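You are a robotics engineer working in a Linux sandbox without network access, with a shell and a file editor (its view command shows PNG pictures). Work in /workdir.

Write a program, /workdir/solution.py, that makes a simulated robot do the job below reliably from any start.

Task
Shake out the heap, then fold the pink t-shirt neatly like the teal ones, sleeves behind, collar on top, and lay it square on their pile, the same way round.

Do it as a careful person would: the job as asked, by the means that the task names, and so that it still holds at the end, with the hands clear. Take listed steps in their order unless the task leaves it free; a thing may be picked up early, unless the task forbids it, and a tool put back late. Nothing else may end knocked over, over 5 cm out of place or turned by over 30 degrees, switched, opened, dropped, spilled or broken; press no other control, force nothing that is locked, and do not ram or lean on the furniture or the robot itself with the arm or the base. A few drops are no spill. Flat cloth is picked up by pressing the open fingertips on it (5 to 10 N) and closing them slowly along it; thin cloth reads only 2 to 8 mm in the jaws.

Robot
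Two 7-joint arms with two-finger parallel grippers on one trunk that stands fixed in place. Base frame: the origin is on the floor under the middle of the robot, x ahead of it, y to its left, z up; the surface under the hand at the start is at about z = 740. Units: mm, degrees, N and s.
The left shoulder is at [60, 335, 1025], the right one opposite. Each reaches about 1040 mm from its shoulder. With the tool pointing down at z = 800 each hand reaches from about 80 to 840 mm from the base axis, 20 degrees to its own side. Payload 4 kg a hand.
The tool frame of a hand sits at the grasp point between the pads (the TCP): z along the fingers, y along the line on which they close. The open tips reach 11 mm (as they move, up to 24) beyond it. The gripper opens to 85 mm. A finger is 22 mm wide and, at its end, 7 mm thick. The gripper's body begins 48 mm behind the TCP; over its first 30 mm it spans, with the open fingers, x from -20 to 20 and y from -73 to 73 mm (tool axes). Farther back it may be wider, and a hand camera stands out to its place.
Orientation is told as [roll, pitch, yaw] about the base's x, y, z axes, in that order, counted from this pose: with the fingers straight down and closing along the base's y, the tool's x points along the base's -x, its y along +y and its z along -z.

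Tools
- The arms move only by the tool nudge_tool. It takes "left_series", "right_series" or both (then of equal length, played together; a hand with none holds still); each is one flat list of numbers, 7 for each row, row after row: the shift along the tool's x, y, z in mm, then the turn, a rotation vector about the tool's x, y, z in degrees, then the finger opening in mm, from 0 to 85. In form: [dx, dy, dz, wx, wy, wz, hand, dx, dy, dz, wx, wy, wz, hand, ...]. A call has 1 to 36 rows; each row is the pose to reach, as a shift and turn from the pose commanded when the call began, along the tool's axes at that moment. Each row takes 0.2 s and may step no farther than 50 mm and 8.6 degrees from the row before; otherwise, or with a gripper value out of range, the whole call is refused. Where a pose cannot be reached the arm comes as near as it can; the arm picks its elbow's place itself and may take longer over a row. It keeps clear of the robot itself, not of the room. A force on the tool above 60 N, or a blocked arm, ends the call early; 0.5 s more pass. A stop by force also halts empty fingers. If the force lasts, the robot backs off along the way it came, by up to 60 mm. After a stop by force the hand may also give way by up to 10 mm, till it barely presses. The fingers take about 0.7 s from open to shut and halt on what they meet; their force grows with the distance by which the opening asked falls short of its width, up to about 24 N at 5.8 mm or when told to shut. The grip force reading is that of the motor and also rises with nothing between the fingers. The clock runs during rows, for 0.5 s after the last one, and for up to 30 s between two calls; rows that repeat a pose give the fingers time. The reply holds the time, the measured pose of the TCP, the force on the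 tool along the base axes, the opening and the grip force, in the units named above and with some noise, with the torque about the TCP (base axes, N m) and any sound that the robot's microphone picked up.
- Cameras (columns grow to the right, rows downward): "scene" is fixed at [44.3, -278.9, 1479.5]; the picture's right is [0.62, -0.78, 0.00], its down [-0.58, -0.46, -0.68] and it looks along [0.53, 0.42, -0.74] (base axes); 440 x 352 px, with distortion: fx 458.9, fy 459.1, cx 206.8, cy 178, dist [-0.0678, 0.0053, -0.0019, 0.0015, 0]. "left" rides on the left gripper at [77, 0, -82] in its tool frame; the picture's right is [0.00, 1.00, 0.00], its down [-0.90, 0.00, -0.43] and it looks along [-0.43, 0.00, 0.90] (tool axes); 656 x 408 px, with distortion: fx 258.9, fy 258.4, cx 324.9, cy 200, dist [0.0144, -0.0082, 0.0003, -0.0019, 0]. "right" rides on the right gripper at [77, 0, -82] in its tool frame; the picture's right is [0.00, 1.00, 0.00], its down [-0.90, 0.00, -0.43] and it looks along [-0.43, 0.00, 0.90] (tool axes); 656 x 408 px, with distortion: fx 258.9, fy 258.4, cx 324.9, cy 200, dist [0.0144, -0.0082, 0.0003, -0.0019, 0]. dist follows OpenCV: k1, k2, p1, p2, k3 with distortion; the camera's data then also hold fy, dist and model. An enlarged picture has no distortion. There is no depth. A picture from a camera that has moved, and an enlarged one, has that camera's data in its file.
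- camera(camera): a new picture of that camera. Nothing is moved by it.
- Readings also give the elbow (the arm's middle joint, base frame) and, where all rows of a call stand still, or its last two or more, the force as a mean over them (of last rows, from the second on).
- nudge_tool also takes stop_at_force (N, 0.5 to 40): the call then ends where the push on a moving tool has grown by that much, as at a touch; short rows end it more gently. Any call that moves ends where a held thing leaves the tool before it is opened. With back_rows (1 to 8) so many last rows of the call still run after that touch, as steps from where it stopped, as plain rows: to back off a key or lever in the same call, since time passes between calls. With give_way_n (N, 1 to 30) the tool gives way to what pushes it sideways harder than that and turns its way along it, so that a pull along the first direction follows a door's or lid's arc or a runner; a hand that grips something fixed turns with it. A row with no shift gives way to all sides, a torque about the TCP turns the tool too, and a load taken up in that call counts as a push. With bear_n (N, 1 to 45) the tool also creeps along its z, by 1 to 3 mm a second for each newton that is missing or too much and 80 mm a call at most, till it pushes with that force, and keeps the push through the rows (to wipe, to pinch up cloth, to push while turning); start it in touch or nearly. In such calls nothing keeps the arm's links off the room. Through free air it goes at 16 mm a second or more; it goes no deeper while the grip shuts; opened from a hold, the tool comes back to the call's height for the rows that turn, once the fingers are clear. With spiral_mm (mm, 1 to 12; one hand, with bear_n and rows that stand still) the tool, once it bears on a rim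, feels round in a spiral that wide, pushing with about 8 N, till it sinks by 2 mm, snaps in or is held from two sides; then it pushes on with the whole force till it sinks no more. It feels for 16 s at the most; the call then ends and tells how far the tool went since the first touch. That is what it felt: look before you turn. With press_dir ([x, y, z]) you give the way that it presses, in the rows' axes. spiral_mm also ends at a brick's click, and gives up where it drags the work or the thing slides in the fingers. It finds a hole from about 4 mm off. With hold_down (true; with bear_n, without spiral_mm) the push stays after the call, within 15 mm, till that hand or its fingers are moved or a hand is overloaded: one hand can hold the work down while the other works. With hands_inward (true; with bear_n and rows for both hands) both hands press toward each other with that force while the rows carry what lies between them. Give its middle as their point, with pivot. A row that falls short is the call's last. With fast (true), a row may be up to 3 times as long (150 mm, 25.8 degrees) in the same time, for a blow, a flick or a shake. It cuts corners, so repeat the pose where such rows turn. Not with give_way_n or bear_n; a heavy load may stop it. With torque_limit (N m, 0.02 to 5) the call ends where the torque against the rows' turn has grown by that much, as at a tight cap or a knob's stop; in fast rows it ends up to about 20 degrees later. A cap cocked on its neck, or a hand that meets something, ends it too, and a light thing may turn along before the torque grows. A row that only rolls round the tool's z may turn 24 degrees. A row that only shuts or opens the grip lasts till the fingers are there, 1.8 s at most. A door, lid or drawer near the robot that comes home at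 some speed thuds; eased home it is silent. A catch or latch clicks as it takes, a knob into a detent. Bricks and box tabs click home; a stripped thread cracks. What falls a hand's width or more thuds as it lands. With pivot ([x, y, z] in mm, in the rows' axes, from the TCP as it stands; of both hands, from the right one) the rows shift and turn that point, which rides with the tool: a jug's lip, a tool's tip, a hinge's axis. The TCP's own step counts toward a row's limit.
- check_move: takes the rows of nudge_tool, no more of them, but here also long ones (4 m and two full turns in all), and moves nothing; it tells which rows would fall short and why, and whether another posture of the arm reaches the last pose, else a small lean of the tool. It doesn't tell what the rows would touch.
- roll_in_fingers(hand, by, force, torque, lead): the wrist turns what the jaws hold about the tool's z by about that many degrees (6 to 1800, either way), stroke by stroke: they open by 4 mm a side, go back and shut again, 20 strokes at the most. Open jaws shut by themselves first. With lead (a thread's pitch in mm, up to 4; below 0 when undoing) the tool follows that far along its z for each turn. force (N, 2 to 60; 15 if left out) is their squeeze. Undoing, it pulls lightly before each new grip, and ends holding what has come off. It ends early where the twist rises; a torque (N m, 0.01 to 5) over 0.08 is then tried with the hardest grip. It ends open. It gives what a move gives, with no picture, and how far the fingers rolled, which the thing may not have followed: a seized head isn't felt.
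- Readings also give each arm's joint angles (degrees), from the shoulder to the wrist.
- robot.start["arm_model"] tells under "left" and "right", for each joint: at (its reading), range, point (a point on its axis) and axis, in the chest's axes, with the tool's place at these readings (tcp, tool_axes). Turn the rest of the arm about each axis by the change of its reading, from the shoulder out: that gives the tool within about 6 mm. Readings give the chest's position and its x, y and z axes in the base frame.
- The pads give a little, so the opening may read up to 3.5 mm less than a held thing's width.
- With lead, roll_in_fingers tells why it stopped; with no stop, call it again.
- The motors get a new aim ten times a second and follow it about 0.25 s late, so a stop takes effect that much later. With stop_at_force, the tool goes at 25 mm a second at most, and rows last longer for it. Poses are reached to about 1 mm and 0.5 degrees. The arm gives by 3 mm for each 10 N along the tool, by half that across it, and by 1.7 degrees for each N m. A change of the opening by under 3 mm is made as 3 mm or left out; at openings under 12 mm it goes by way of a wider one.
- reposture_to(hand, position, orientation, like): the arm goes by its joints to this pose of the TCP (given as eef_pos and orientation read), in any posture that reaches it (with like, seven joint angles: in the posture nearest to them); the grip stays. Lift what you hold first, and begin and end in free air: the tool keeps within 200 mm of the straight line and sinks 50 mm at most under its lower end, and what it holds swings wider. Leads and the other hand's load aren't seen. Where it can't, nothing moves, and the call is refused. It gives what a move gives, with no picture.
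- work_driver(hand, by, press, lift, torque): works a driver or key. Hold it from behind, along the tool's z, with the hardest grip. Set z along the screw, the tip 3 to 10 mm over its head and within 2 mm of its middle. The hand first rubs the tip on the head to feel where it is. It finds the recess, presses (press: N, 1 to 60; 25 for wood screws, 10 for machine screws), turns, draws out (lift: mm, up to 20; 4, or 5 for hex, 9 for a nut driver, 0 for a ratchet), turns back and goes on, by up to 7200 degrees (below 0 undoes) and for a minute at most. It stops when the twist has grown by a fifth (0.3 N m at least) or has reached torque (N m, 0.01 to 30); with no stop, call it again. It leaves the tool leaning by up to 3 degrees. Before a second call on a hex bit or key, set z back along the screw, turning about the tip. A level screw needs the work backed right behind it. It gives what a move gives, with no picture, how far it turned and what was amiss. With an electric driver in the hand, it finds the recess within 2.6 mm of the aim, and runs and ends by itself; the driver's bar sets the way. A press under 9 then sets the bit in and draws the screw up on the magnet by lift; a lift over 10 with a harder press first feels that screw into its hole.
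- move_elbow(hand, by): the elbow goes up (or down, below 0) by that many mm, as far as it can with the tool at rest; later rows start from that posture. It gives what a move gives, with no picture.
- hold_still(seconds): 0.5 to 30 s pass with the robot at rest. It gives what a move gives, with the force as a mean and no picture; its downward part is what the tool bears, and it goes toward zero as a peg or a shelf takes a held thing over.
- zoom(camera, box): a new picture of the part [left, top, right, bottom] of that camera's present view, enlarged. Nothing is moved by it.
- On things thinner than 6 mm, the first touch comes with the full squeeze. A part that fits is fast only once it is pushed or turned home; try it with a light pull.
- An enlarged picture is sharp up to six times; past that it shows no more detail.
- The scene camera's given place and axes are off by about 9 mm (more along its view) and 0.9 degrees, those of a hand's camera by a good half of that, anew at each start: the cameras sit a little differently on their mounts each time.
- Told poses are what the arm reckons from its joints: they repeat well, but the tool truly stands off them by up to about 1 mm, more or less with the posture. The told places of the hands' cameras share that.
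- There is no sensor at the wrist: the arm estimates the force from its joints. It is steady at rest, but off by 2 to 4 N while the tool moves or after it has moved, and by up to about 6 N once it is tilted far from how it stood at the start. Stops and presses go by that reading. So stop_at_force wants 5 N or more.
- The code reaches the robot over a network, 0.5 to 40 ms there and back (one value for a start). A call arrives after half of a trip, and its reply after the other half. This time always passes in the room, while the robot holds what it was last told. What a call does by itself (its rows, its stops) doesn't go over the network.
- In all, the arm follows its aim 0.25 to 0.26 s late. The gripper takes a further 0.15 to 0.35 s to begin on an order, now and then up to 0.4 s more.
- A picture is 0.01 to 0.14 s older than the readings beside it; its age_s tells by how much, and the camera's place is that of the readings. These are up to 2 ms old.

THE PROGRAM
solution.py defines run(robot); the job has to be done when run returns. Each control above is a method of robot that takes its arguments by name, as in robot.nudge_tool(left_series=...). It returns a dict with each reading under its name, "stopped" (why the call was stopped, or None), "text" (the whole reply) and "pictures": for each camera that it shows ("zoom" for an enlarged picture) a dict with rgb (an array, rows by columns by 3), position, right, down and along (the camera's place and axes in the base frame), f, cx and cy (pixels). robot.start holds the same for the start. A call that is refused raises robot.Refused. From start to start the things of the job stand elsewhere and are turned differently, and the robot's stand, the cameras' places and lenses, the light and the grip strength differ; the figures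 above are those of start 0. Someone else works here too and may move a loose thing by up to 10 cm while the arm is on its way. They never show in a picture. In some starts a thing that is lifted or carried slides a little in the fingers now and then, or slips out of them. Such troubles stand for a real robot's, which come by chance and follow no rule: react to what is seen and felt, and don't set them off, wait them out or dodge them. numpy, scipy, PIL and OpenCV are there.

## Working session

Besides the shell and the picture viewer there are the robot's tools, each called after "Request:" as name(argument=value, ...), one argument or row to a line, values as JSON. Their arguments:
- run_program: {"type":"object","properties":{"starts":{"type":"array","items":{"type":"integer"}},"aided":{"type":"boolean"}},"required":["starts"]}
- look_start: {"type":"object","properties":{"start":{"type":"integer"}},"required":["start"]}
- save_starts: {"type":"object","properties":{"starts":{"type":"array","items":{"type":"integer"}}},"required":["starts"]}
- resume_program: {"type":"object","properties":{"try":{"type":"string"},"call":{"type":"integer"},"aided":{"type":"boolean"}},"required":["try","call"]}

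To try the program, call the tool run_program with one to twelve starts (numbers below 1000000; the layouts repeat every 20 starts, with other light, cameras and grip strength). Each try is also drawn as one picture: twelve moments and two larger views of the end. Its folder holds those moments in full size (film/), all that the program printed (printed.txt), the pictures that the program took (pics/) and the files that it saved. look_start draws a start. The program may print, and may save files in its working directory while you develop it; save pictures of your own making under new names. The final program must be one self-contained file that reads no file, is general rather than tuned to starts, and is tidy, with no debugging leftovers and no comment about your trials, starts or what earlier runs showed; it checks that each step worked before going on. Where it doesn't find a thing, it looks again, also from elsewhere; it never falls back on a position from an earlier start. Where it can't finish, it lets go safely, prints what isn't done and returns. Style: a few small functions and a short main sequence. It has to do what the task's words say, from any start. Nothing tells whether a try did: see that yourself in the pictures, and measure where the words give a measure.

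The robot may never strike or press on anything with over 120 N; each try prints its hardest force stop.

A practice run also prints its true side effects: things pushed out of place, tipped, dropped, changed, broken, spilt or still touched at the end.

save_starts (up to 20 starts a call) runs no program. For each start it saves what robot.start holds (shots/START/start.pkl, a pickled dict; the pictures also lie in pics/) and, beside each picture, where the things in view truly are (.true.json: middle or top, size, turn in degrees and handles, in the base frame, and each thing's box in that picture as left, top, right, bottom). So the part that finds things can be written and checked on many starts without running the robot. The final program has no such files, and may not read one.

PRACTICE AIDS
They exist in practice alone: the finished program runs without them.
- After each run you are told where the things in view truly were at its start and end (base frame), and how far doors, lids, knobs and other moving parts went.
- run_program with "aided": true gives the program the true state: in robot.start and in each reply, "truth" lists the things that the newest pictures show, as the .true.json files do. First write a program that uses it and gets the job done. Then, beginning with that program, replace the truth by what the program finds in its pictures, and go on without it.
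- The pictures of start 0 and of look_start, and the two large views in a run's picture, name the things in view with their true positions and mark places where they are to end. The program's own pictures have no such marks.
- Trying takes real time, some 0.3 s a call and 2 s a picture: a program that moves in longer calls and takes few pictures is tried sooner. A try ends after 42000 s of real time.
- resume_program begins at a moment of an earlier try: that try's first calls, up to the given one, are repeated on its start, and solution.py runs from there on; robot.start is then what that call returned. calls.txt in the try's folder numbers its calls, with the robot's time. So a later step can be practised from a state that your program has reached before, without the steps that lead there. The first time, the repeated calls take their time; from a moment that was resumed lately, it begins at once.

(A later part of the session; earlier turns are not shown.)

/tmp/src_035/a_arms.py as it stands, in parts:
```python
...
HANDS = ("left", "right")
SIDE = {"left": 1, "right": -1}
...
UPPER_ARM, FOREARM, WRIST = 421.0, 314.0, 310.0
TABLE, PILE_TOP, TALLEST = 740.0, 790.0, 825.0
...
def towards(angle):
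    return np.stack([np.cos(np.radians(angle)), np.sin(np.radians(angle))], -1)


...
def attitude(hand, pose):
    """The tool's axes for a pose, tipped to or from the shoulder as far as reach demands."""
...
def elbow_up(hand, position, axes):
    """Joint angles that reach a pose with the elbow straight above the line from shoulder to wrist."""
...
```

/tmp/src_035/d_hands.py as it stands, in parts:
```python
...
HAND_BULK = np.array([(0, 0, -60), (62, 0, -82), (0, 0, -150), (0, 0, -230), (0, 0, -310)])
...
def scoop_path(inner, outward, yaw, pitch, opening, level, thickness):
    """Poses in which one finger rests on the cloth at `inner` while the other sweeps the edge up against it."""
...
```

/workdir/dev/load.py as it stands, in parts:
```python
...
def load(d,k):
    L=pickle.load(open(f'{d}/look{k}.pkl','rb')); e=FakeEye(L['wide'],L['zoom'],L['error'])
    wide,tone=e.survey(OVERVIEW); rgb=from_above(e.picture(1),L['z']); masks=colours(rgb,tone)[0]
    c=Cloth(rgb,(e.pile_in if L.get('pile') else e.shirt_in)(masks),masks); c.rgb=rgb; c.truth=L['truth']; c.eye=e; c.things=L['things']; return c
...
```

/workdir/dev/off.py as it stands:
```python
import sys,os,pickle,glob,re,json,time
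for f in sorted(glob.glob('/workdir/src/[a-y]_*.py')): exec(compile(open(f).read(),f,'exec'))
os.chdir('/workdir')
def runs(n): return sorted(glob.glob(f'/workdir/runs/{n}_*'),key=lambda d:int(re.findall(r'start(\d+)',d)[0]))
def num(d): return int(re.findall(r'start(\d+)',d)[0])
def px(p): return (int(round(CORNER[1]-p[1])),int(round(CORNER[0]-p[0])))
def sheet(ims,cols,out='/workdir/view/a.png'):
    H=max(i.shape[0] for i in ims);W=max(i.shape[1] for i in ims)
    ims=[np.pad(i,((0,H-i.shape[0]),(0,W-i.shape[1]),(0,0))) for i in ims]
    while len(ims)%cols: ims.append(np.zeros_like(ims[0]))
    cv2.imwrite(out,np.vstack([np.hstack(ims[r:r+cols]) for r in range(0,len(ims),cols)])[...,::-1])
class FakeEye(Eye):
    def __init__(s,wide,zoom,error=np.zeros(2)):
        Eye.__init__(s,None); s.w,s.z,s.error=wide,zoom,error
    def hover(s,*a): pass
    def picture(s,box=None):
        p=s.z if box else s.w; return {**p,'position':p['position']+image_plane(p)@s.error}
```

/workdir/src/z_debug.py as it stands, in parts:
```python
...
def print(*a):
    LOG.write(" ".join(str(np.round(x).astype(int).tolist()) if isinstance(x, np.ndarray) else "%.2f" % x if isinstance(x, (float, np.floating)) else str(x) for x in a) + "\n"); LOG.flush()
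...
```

```bash
cd /workdir && cat > dev/aa.py <<'E'
# arm-to-arm clearance of all two-handed approaches, against refusals
exec(open('/workdir/dev/load.py').read())
import re
def chain(h,p,axes):
    q=elbow_up(h,p,axes); sh=np.array([60,335*SIDE[h],1025.]); a,b=np.radians([-q[0],q[1]])
    el=sh+UPPER_ARM*np.array([np.cos(a)*np.sin(b),SIDE[h]*np.sin(a)*np.sin(b),np.cos(b)])
    bulk=p+HAND_BULK@axes.T
    return np.vstack([bulk,np.linspace(bulk[-1],el,6)[1:],np.linspace(el,sh,5)[1:]])
rows=[]
for run in sys.argv[1:]:
  for d in runs(run):
    L=open(d+'/log.txt').read().split('\n')
    for i,l in enumerate(L):
        if m:=re.match(r'SCOOP (\w+) (\[.*?\]) (-?\d+) (\[.*?\]) (\w+) (\[.*?\]) (-?\d+) (\[.*?\])',l):
            g={m[k]:(np.array(eval(m[k+1]),float),towards(float(m[k+2])),*eval(m[k+3])) for k in (1,5)}
            nxt=[]
            for x in L[i+1:]:
                if x.startswith(('LOOK','SCOOP')): break
                nxt.append(x)
            ref=sum('REFUSED' in x for x in nxt); na=sum('did not arrive' in x for x in nxt)
            out=[]
            for z in (930,770):
                c=[]
                for h in HANDS:
                    P=scoop_path(*g[h],44,TABLE,0)[0]; pose=np.array([P['x'],P['y'],z,P['yaw'],P['pitch'],P['roll']]); c.append(chain(h,pose[:3],attitude(h,pose)))
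                D=norm(c[0][4:,None]-c[1][4:],axis=-1); D2=norm(c[0][:,None]-c[1],axis=-1); D2[:5,:5]=999
                out+= [int(D.min()),np.unravel_index(D.argmin(),D.shape),int(D2.min())]
            rows.append((out[0],run,num(d),ref,na,[int(v) for v in out[1]],out[2],out[3],l[6:]))
rows.sort(key=lambda r:r[0])
print(len(rows))
for i,r in enumerate(rows):
    if i<32 or r[3] or r[4]: print(i,*r)
E
python3 dev/aa.py 026 027 028 029 030 034 035
```

```text
1026
0 71 035 40 2 0 [0, 4] 71 98 right [644, 175] 99 [-170, 24] left [372, 163] 99 [70, -24]
1 93 030 11 2 0 [0, 2] 93 113 left [334, 29] 94 [175, -12] right [618, 53] 94 [5, -6]
2 93 030 11 2 0 [0, 2] 93 113 left [334, 29] 94 [175, -12] right [618, 53] 94 [5, -6]
3 94 035 40 2 0 [0, 4] 94 119 right [646, 156] 97 [-173, 18] left [369, 160] 97 [67, -24]
4 111 034 28 0 0 [0, 3] 111 130 right [602, 113] 113 [-157, 6] left [356, 58] 113 [193, 0]
5 112 028 0 0 0 [0, 0] 119 115 left [652, -25] -51 [218, 12] right [493, -152] -51 [-92, 0]
6 116 026 11 0 1 [0, 3] 116 135 left [396, 13] 92 [182, 0] right [683, 24] 92 [2, -12]
7 116 034 28 0 0 [3, 0] 116 161 left [616, 78] 85 [175, 0] right [411, 68] 85 [-185, 6]
8 117 026 3 0 0 [0, 2] 117 137 left [335, 67] 62 [142, -18] right [578, -29] 62 [-28, 0]
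9 117 030 1 0 0 [0, 3] 117 142 left [335, 54] 96 [186, 0] right [579, 93] 96 [6, -6]
10 118 026 3 1 0 [0, 0] 148 118 left [508, -291] -87 [143, 24] right [298, -299] -87 [-197, -12]
11 118 026 3 1 0 [0, 0] 138 114 left [509, -282] -87 [-27, -18] right [299, -300] -87 [-207, -18]
12 118 026 3 1 0 [0, 0] 142 117 left [519, -266] -89 [131, 12] right [295, -280] -89 [-179, -12]
13 118 028 0 0 0 [0, 1] 118 118 left [447, 148] 73 [163, 6] right [643, 91] 73 [-197, 18]
14 120 026 3 1 0 [0, 0] 143 119 left [520, -266] -89 [130, 12] right [295, -278] -89 [-180, -12]
15 123 034 21 0 0 [0, 2] 123 128 left [481, 71] 72 [163, 12] right [685, 41] 72 [-197, 18]
16 125 026 4 0 0 [0, 1] 125 129 left [335, 187] 95 [186, 0] right [565, 197] 95 [-174, 12]
17 126 026 2 0 0 [0, 3] 126 152 left [322, 21] 96 [186, 0] right [601, 49] 96 [6, -12]
18 126 026 11 0 1 [0, 3] 126 145 left [391, 15] 89 [179, 0] right [683, 11] 89 [-1, -12]
19 126 035 40 0 0 [0, 3] 126 152 left [332, 26] 95 [185, 0] right [613, 50] 95 [5, -12]
20 127 030 0 0 0 [0, 2] 127 132 left [326, 141] 96 [187, 0] right [618, 179] 96 [7, -18]
21 128 030 17 0 0 [0, 3] 128 157 left [335, 13] 93 [184, 0] right [622, 31] 93 [4, -12]
22 128 035 54 0 0 [0, 3] 128 158 left [326, 19] 95 [185, 0] right [615, 44] 95 [5, -12]
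23 129 030 9 0 0 [0, 2] 129 131 right [649, 160] 100 [-169, 18] left [405, 154] 100 [201, 6]
24 129 034 20 0 0 [0, 3] 129 148 right [674, 145] 92 [-178, 24] left [427, 154] 92 [32, -24]
25 132 026 2 1 0 [0, 0] 144 134 left [568, -206] -78 [-19, -12] right [308, -264] -78 [-169, -12]
26 132 026 2 1 0 [0, 0] 144 134 left [568, -206] -78 [-19, -12] right [308, -264] -78 [-169, -12]
27 133 034 27 0 0 [0, 3] 133 159 left [342, 34] 91 [182, 0] right [598, 44] 91 [2, -6]
28 133 035 51 0 0 [3, 0] 133 180 left [584, 86] 95 [15, -18] right [364, 104] 95 [-175, 18]
29 134 026 5 0 0 [0, 3] 134 164 left [305, 18] 95 [186, 0] right [600, 48] 95 [6, -12]
30 134 028 10 0 0 [0, 3] 134 160 left [334, 35] 93 [184, 0] right [595, 52] 93 [4, -6]
31 136 026 1 0 0 [0, 3] 136 161 left [339, 26] 93 [183, 0] right [612, 41] 93 [3, -6]
77 162 026 8 1 0 [0, 0] 173 164 left [600, -194] -73 [-4, -18] right [348, -277] -73 [-154, 0]
81 163 026 8 1 0 [0, 0] 174 165 left [600, -194] -73 [-4, -18] right [347, -277] -73 [-154, 0]
82 163 028 1 0 1 [0, 0] 182 163 left [713, -179] -69 [170, 36] right [495, -293] -69 [-200, 12]
88 166 028 12 0 1 [0, 3] 166 174 right [637, 90] 106 [-164, 6] left [354, 91] 106 [196, 0]
90 167 029 4 1 0 [1, 0] 167 166 left [687, -136] -84 [186, 30] right [422, -252] -84 [-34, -12]
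102 176 026 10 1 0 [1, 0] 168 169 left [711, -224] -87 [163, 36] right [373, -250] -87 [-177, 0]
133 188 028 6 0 1 [0, 2] 188 194 right [636, 114] 104 [-156, 12] left [343, 137] 104 [194, 0]
167 198 028 12 0 1 [0, 0] 203 198 left [704, -193] -77 [173, 36] right [478, -295] -77 [-167, 18]
172 199 034 39 1 0 [0, 0] 202 198 left [681, -181] -64 [176, 30] right [492, -259] -64 [-154, 24]
212 216 034 21 0 1 [0, 0] 230 216 left [697, -201] -78 [171, 36] right [451, -334] -78 [-169, 12]
419 261 034 23 1 0 [0, 0] 267 261 left [682, -252] -84 [165, 42] right [414, -359] -84 [-315, -18]
444 266 028 3 1 0 [0, 0] 273 264 left [677, -240] -82 [167, 36] right [413, -360] -82 [37, -18]
486 273 026 7 0 1 [2, 0] 273 277 left [704, -3] -66 [24, -18] right [321, -173] -66 [-156, 0]
600 295 026 8 1 0 [0, 0] 310 289 left [481, -200] -30 [60, 6] right [369, -390] -30 [-120, 6]
610 296 026 8 1 0 [0, 0] 311 290 left [481, -200] -29 [60, 6] right [369, -391] -29 [-120, 6]
614 297 026 7 0 1 [3, 0] 297 301 left [716, 29] -62 [27, -18] right [323, -176] -62 [-153, 0]
618 299 026 7 0 1 [3, 0] 299 304 left [717, 40] -62 [27, -12] right [309, -172] -62 [-153, -6]
```

```bash
cd /workdir && for s in 49 53 54 57; do echo == $s; grep -B8 "closed on nothing" runs/035_start$s/log.txt | grep -v " rep " | cut -c1-250; done; cat dev/seq.py
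```

```text
== 49
  #83 nud t210+1.8 real4  l[359, 0, 1245] w84.8 F[3, 1, 0] e268 q7=-57
LOOK 6 area 124 motif 2165 open 0.79 [[760, -85, 744], [712, 115, 751], [458, 136, 741], [459, -236, 741], [330, -48, 742]] [[306, 3], [459, -245], [765, -99], [719, 124]] 772.00
SCOOP left [709, 111] 9 [99, 6] right [746, -99] 9 [-101, 24]
  #89 nud t225+1.4 real2  l[731, 117, 865] w45.9 F[2, 2, 0] e241 q7=65 r[767, -112, 866] w45.9 F[-1, 1, 0] e-283 q7=77
  #90 nud t228+2.5 real52  l[711, 114, 768] w0.0 F[2, 1, 6] e233 q7=65 r[745, -109, 767] w1.1 F[1, 0, 4] e-284 q7=83
While shaking out: the jaws closed on nothing
== 53
  #235 nud t597+1.7 real3  l[359, 0, 1245] w85.2 F[1, 0, 1] e264 q7=-56
LOOK 15 area 138 motif 2140 open 0.90 [[311, 147, 745], [311, -145, 748], [664, -206, 749], [673, 146, 752], [726, 4, 742]] [[309, 158], [314, -155], [657, -216], [668, 188]] 776.00
SCOOP left [691, 95] 0 [90, 0] right [688, -109] 0 [-90, 18]
  #241 nud t613+1.3 real2  l[715, 96, 865] w46.0 F[2, 0, 0] e212 q7=69 r[711, -116, 865] w46.4 F[0, 0, 1] e-276 q7=84
  #242 nud t616+2.8 real46  l[694, 95, 766] w2.8 F[4, -1, 6] e204 q7=68 r[690, -116, 767] w0.0 F[2, 0, 6] e-277 q7=90
While shaking out: the jaws closed on nothing
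--
  #250 nud t636+1.5 real3  l[360, 0, 1245] w85.2 F[1, 0, 1] e267 q7=-57
LOOK 16 area 136 motif 2096 open 0.89 [[317, 149, 746], [318, -148, 748], [666, -206, 747], [677, 146, 754], [728, 2, 742]] [[314, 159], [321, -159], [659, -215], [674, 189]] 769.00
SCOOP left [677, 100] 1 [91, 0] right [684, -104] 1 [-89, 18]
  #256 nud t653+2.0 real4  l[699, 101, 864] w46.4 F[1, 1, 0] e212 q7=69 r[707, -110, 864] w46.0 F[1, 0, 0] e-271 q7=85
  #257 nud t656+2.7 real39  l[679, 100, 766] w2.8 F[2, 0, 7] e206 q7=67 r[687, -111, 769] w0.0 F[2, 0, 8] e-273 q7=89
While shaking out: the jaws closed on nothing
== 54
  #138 nud t362+1.5 real3  l[359, 0, 1244] w85.1 F[1, -2, -2] e266 q7=-57
LOOK 9 area 144 motif 2202 open 0.92 [[315, 155, 758], [314, -158, 742], [629, -176, 741], [612, 175, 741], [736, 8, 742]] [[310, 150], [314, -158], [691, -165], [676, 185]] 772.00
SCOOP left [693, 113] 3 [93, 0] right [706, -91] 3 [-87, 18]
  #144 nud t378+1.4 real3  l[717, 114, 865] w46.4 F[-1, 0, 1] e221 q7=68 r[729, -96, 865] w46.0 F[-2, -2, 2] e-262 q7=84
  #145 nud t380+2.7 real51  l[696, 112, 767] w2.3 F[2, -1, 5] e214 q7=67 r[708, -98, 768] w0.0 F[-1, -1, 5] e-266 q7=89
While shaking out: the jaws closed on nothing
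--
  #153 nud t401+1.5 real3  l[359, 0, 1245] w84.7 F[0, -3, -1] e266 q7=-57
LOOK 10 area 142 motif 2115 open 0.91 [[321, 156, 758], [321, -159, 742], [631, -176, 741], [615, 176, 741], [738, 10, 742]] [[316, 152], [321, -159], [697, -163], [681, 183]] 771.00
SCOOP left [680, 115] 5 [95, 0] right [709, -88] 5 [-85, 18]
  #159 nud t416+1.2 real2  l[704, 117, 865] w46.0 F[0, 0, 0] e223 q7=66 r[732, -92, 867] w46.0 F[-3, -2, 0] e-262 q7=85
  #160 nud t419+2.7 real55  l[683, 114, 767] w2.3 F[2, 2, 4] e217 q7=64 r[711, -95, 769] w0.4 F[-2, -1, 4] e-261 q7=91
While shaking out: the jaws closed on nothing
--
LOOK 18 area 112 motif 0 open 0.73 [[702, 121, 745], [697, -67, 754], [391, -73, 761], [368, 186, 750], [287, -57, 742]] [[373, 195], [295, -135], [707, -134], [702, 121]] 769.00
NOTE sides 0.05 [97, 96, 95, 94, 92, 90, 87, 84, 83, 83, 83, 84, 85, 86, 86]
SCOOP right [650, 102] 92 [-178, 12] left [372, 165] 92 [182, 6]
  #297 nud t768+1.4 real3  l[368, 186, 865] w42.2 F[1, -2, -2] e277 q7=-35 r[644, 122, 866] w42.2 F[-3, -1, 2] e-86 q7=-39
  #298 nud t771+2.6 real48  l[370, 165, 767] w3.4 F[-1, 4, 9] e206 q7=-40 r[645, 104, 768] w0.0 F[-3, 2, 7] e-90 q7=-40
While folding: the jaws closed on nothing
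--
LOOK 19 area 112 motif 0 open 0.72 [[700, 126, 743], [699, -59, 753], [393, -72, 761], [367, 175, 755], [288, -56, 742]] [[360, 173], [296, -135], [711, -126], [700, 126]] 769.00
NOTE sides 0.07 [94, 92, 92, 92, 90, 88, 86, 83, 84, 84, 84, 84, 85, 87, 87]
SCOOP right [649, 103] 93 [-177, 12] left [379, 161] 93 [183, 6]
  #312 nud t800+1.4 real3  l[374, 181, 865] w42.6 F[0, -2, -2] e274 q7=-35 r[643, 124, 866] w42.2 F[-3, -1, 0] e-88 q7=-39
  #313 nud t802+2.5 real50  l[377, 161, 767] w3.0 F[1, 0, 10] e208 q7=-40 r[644, 105, 768] w0.0 F[-4, 2, 6] e-90 q7=-39
While folding: the jaws closed on nothing
== 57
  #229 nud t576+1.6 real3  l[359, 0, 1245] w84.6 F[0, 1, -1] e265 q7=-57
LOOK 16 area 40 motif 2128 open 0.27 [[721, 4, 750], [722, -30, 750], [668, 7, 757], [671, 71, 752], [761, -5, 742]] [[548, 69], [555, -104], [755, -96], [754, 73]] 778.00
SCOOP right [752, 37] -3 [-104, 36]
  #234 nud t588+1.3 real3  r[772, 19, 865] w46.4 F[-2, 0, 0] e-246 q7=74
  #235 nud t591+2.6 real40  r[752, 24, 769] w0.0 F[1, 0, 5] e-246 q7=84
While shaking out: the jaws closed on nothing
# seq.py RUN starts first last scale
import sys,glob,re,cv2,numpy as np,os
run,starts,a,b,sc=sys.argv[1],sys.argv[2].split(','),int(sys.argv[3]),int(sys.argv[4]),float(sys.argv[5])
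per=int(sys.argv[6]) if len(sys.argv)>6 else b-a+1
ims=[]
for s in starts:
    d=f'/workdir/runs/{run}_start{s}'; lab={}; k=0
    for l in open(d+'/log.txt'):
        if m:=re.match(r'LOOK (\d+)',l): k=int(m[1]); lab[k]=''
        elif l.startswith('HOLD'): lab[k]+=l[5:7]
        elif l.startswith('While'): lab[k]+='!'
    for k in range(a,b+1):
        f=f'{d}/look{k}.png'
        im=cv2.imread(f)[50:660,300:980] if os.path.exists(f) else np.zeros((610,680,3),np.uint8)
        im=cv2.resize(im,None,fx=sc,fy=sc,interpolation=cv2.INTER_AREA); cv2.putText(im,f'{s}:{k} {lab.get(k,"")}',(2,12),0,.45,(255,255,255),1); ims.append(im)
while len(ims)%per: ims.append(np.zeros_like(ims[0]))
cv2.imwrite('/workdir/view/a.png',np.vstack([np.hstack(ims[i:i+per]) for i in range(0,len(ims),per)]))
```

```bash
cd /workdir && cat > dev/lk.py <<'E'
import sys,cv2,numpy as np
run=sys.argv[1]; ims=[]
for a in sys.argv[2:]:
    s,k=a.split(':'); im=cv2.imread(f'/workdir/runs/{run}_start{s}/look{k}.png')[80:640,300:880]; im=cv2.resize(im,None,fx=.7,fy=.7,interpolation=cv2.INTER_AREA); cv2.putText(im,a,(2,12),0,.45,(255,255,255),1); ims.append(im)
per=min(4,len(ims))
while len(ims)%per: ims.append(np.zeros_like(ims[0]))
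cv2.imwrite('/workdir/view/a.png',np.vstack([np.hstack(ims[i:i+per]) for i in range(0,len(ims),per)]))
E
python3 dev/lk.py 035 53:15 53:16 54:9 54:10 54:18 54:19 40:14 40:25; grep -A7 "SCOOP" runs/035_start54/log.txt | grep -E " 7[67][0-9]\] w[0-9]\." | cut -c1-160 | head -30
```

```text
  #19 nud t43+2.7 real82  r[586, -22, 768] w4.6 F[0, -3, 8] e-163 q7=49
  #34 nud t79+2.8 real75  l[705, 29, 768] w2.3 F[-2, 1, 8] e167 q7=121 r[333, -192, 766] w4.6 F[-5, 2, 11] e-240 q7=2
  #53 nud t127+2.8 real53  l[572, -106, 767] w3.0 F[1, -3, 6] e92 q7=106 r[318, -256, 769] w3.4 F[2, -7, 18] e-265 q7=10
  #72 nud t174+2.7 real77  l[635, -87, 770] w2.7 F[2, -2, 6] e93 q7=121 r[342, -156, 767] w3.0 F[-2, -6, 9] e-213 q7=-20
  #91 nud t228+2.5 real50  l[328, -149, 770] w3.4 F[1, -5, 9] e22 q7=-109 r[523, -156, 767] w3.4 F[-4, -6, 8] e-220 q7=140
  #109 nud t282+2.5 real52  l[717, 116, 768] w2.3 F[1, 0, 5] e254 q7=80 r[725, -183, 767] w2.7 F[0, 0, 6] e-274 q7=83
  #127 nud t334+3.6 real88  l[327, 18, 767] w3.4 F[0, 0, 10] e136 q7=-55 r[611, 46, 768] w3.0 F[-3, 1, 7] e-123 q7=142
  #145 nud t380+2.7 real51  l[696, 112, 767] w2.3 F[2, -1, 5] e214 q7=67 r[708, -98, 768] w0.0 F[-1, -1, 5] e-266 q7=89
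  #146 nud t381+0.7 real21  l[696, 112, 767] w2.3 F[3, -1, 5] e213 q7=67
  #160 nud t419+2.7 real55  l[683, 114, 767] w2.3 F[2, 2, 4] e217 q7=64 r[711, -95, 769] w0.4 F[-2, -1, 4] e-261 q7=91
  #161 nud t420+0.8 real19  l[683, 114, 767] w2.3 F[2, 2, 4] e217 q7=64
  #175 nud t458+2.7 real37  l[342, 146, 767] w3.4 F[-4, -3, 10] e208 q7=54 r[352, -150, 766] w3.4 F[-7, -2, 13] e-217 q7=57
  #193 nud t503+2.5 real42  l[708, 97, 768] w2.3 F[-1, -1, 7] e226 q7=75 r[706, -114, 768] w2.7 F[0, -1, 6] e-254 q7=82
  #211 nud t550+3.2 real60  l[396, 114, 766] w2.7 F[-3, -2, 8] e200 q7=48 r[392, -176, 768] w4.2 F[-7, -3, 14] e-235 q7=71
  #229 nud t598+2.7 real45  l[358, 75, 767] w3.0 F[-4, -4, 8] e172 q7=37 r[387, -222, 767] w3.4 F[-9, -2, 16] e-268 q7=79
  #247 nud t645+2.7 real45  l[346, 89, 766] w2.7 F[-4, -3, 11] e179 q7=37 r[381, -208, 767] w4.2 F[-7, -2, 16] e-252 q7=78
  #265 nud t691+3.3 real55  l[347, 91, 767] w3.0 F[-3, -2, 10] e181 q7=37 r[439, -246, 768] w4.2 F[-4, -2, 14] e-287 q7=86
  #283 nud t736+2.5 real46  l[653, -178, 768] w2.3 F[-1, -2, 2] e58 q7=-37 r[410, -235, 768] w1.9 F[-3, -7, 12] e-264 q7=-14
  #284 nud t740+3.7 real81  l[647, -74, 778] w2.3 F[0, -4, -1] e120 q7=-50 r[398, -23, 781] w1.9 F[-2, -2, 0] e-133 q7=-42
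  #298 nud t771+2.6 real48  l[370, 165, 767] w3.4 F[-1, 4, 9] e206 q7=-40 r[645, 104, 768] w0.0 F[-3, 2, 7] e-90 q7=-40
  #299 nud t772+0.7 real17  l[370, 165, 767] w3.4 F[-1, 4, 9] e206 q7=-40
  #313 nud t802+2.5 real50  l[377, 161, 767] w3.0 F[1, 0, 10] e208 q7=-40 r[644, 105, 768] w0.0 F[-4, 2, 6] e-90 q7=-39
  #314 nud t803+0.8 real17  l[377, 161, 767] w3.0 F[1, 0, 10] e206 q7=-40
  #328 nud t836+2.5 real43  l[378, 160, 767] w3.0 F[0, 2, 10] e205 q7=-40 r[643, 110, 768] w1.5 F[-3, 2, 5] e-87 q7=-39
  #329 nud t839+2.9 real69  l[392, -80, 787] w3.0 F[-1, -1, -3] e87 q7=-59 r[649, 6, 777] w1.1 F[-1, 0, 2] e-254 q7=-16
  #343 nud t880+2.7 real48  l[323, 16, 769] w4.9 F[-3, 0, 7] e153 q7=-141 r[335, -116, 769] w6.1 F[-6, -1, 9] e-228 q7=-105
  #362 nud t931+2.8 real61  l[571, 26, 772] w7.6 F[-2, 0, 6] e176 q7=-120 r[585, -102, 772] w7.6 F[-6, 0, 7] e-324 q7=133
```

View /workdir/view/a.png

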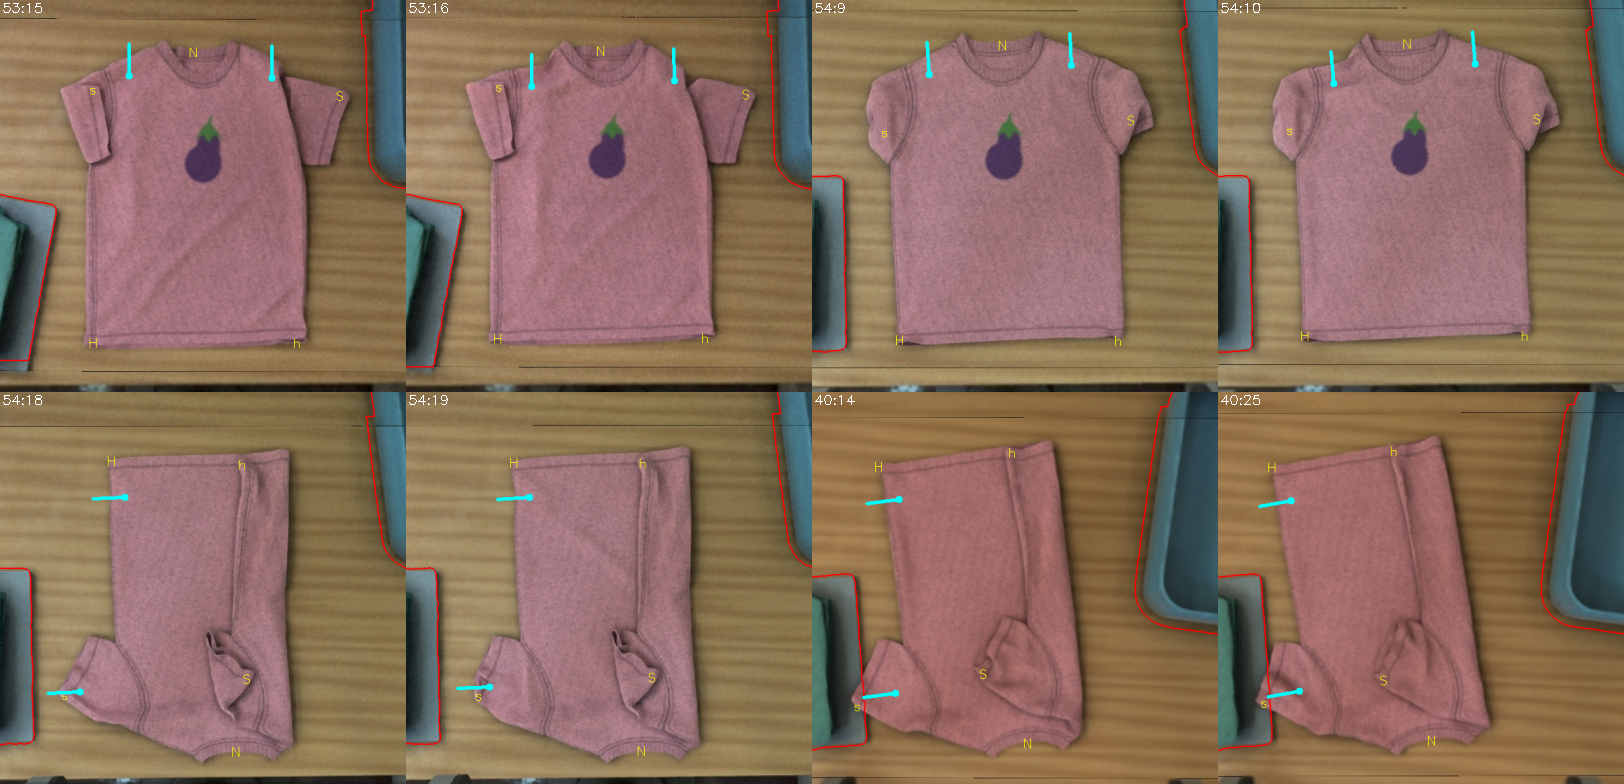

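```bash
cd /workdir && cat > dev/ms.py <<'E'
import sys,glob,re,numpy as np
R=[]
for run in sys.argv[1:]:
  for d in glob.glob(f'/workdir/runs/{run}_*'):
    L=open(d+'/log.txt').read().split('\n')
    for i,l in enumerate(L):
        if l.startswith('SCOOP'):
            g={m[0][0]:(eval(m[1]),int(m[2]),*eval(m[3])) for m in re.findall(r'(left|right) (\[.*?\]) (-?\d+) (\[.*?\])',l)}
            for x in L[i+1:i+14]:
                ms=re.findall(r'([lr])\[(-?\d+), (-?\d+), (\d+)\] w([\d.]+) F\[(-?\d+), (-?\d+), (-?\d+)\]',x)
                if ms and all(int(m[3])<775 for m in ms):
                    for m in ms:
                        if m[0] in g:
                            p,o,yaw,pitch=g[m[0]]; sw=(yaw-o)%180-90
                            R.append((run,d.split('start')[-1],m[0],p,pitch,sw,float(m[4]),int(m[7]),int(m[3])))
                    break
A=np.array([(r[2]=='r',abs(r[4]),abs(r[5]),r[6],r[7],r[3][0]) for r in R],float)
print(len(A))
for name,col,bins in (('pitch',1,[0,1,7,13,19,25,31,50]),('swing',2,[0,5,15,35,70]),('Fz',4,[-9,3,5,7,9,12,40]),('x',5,[0,450,600,680,720,900])):
    for h in (0,1):
        print(name,'lr'[h],' | '.join(f"{a}: {int((A[s,3]<1.05).sum())}+{int(((A[s,3]>=1.05)&(A[s,3]<1.8)).sum())}/{s.sum()}" for a,b in zip(bins,bins[1:]) for s in [(A[:,0]==h)&(A[:,col]>=a)&(A[:,col]<b)]))
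for r in R:
    if r[6]<1.8: print(*r)
E
python3 dev/ms.py 028 029 030 034 035
```

```text
1564
pitch l 0: 2+1/449 | 1: 1+1/76 | 7: 1+2/129 | 13: 1+1/24 | 19: 1+0/19 | 25: 0+0/25 | 31: 0+0/21
pitch r 0: 0+1/409 | 1: 2+1/106 | 7: 2+4/138 | 13: 5+1/101 | 19: 0+1/19 | 25: 0+0/4 | 31: 1+0/44
swing l 0: 4+4/670 | 5: 1+0/32 | 15: 1+0/33 | 35: 0+1/8
swing r 0: 9+6/777 | 5: 1+1/24 | 15: 0+1/12 | 35: 0+0/8
Fz l -9: 1+0/8 | 3: 0+2/70 | 5: 3+1/164 | 7: 2+1/142 | 9: 0+1/198 | 12: 0+0/161
Fz r -9: 0+0/7 | 3: 3+2/77 | 5: 4+3/165 | 7: 3+1/147 | 9: 0+2/201 | 12: 0+0/224
x l 0: 2+1/391 | 450: 0+0/78 | 600: 0+1/134 | 680: 4+3/131 | 720: 0+0/9
x r 0: 0+2/440 | 450: 0+0/119 | 600: 4+2/153 | 680: 5+2/97 | 720: 1+2/12
028 1 l [699, 40] 12 1 0.0 2 767
028 1 r [707, -164] 6 1 0.0 7 768
028 1 l [693, 41] 12 0 1.5 3 767
028 5 l [707, 93] 12 0 1.3 7 768
028 3 r [695, -195] 0 0 1.7 3 766
028 3 r [642, 39] 6 0 0.0 4 766
028 11 l [390, 69] 18 -29 0.0 7 766
028 11 r [721, -24] -18 1 1.5 6 772
028 0 l [447, 148] 6 0 1.3 11 767
028 0 l [684, 132] 0 1 0.0 7 766
028 0 l [681, 133] 0 1 1.3 5 766
028 2 r [675, -102] 18 0 0.0 4 769
028 4 l [691, 112] 0 0 0.8 5 765
030 15 r [625, 10] 6 1 1.7 9 766
030 13 r [681, 3] 12 -1 1.6 6 769
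030 11 l [396, 105] 24 -9 0.0 5 766
030 0 l [603, -170] 18 59 1.6 3 768
035 50 r [435, -338] 12 -10 1.3 9 768
035 54 r [706, -91] 18 0 0.0 5 768
035 54 r [709, -88] 18 0 0.4 4 769
035 54 r [650, 102] 12 0 0.0 7 768
035 54 r [649, 103] 12 0 0.0 6 768
035 54 r [648, 109] 12 0 1.5 5 768
035 57 r [752, 37] 36 -11 0.0 5 769
035 42 r [441, -287] 12 0 1.2 8 767
035 53 r [688, -109] 18 0 0.0 6 767
035 53 r [684, -104] 18 0 0.0 8 769
035 49 l [709, 111] 6 0 0.0 6 768
035 49 r [746, -99] 24 -20 1.1 4 767
```

```bash
cd /workdir && cat dev/pv.py; python3 dev/pv.py 035 49:16 49:17 49:32 49:33 49:45 49:46 56:14 56:15 57:28 57:29 42:15 42:16 53:24 53:25 52:15 52:16 55:16 55:17 41:15 41:16 54:23 54:24 57:15 50:25
```

```text
# pv.py RUN start:look ... : packets upright
exec(open('/workdir/dev/load.py').read())
ims=[]; S=float(os.environ.get('S',1.15))
for a in sys.argv[2:]:
    s,k=map(int,a.split(':')); c=load(f'/workdir/runs/{sys.argv[1]}_start{s}',k); top=[v for n,v in c.things.items() if n.endswith('1')]
    on=top and norm(c.centre-top[0]['centre'][:2])<80
    f=Frame(top[0]['centre'][:2],top[0]['yaw']+90) if on else box_of(c,0)[0]; g=np.stack(np.meshgrid(np.arange(150,-150,-S),np.arange(150,-150,-S),indexing='ij'),-1)
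    b=bright(c); im=np.stack([sample(b[...,i],f(g)) for i in range(3)],-1).astype(np.uint8).copy()
    P=lambda a,l:(int((150-l)/S),int((150-a)/S))
    if on: cv2.rectangle(im,P(114.5,94.5),P(-114.5,-94.5),(255,255,0),1)
    cv2.putText(im,a,(2,14),0,.5,(255,255,255),1); ims.append(im)
sheet(ims,int(os.environ.get('N',6)))
```

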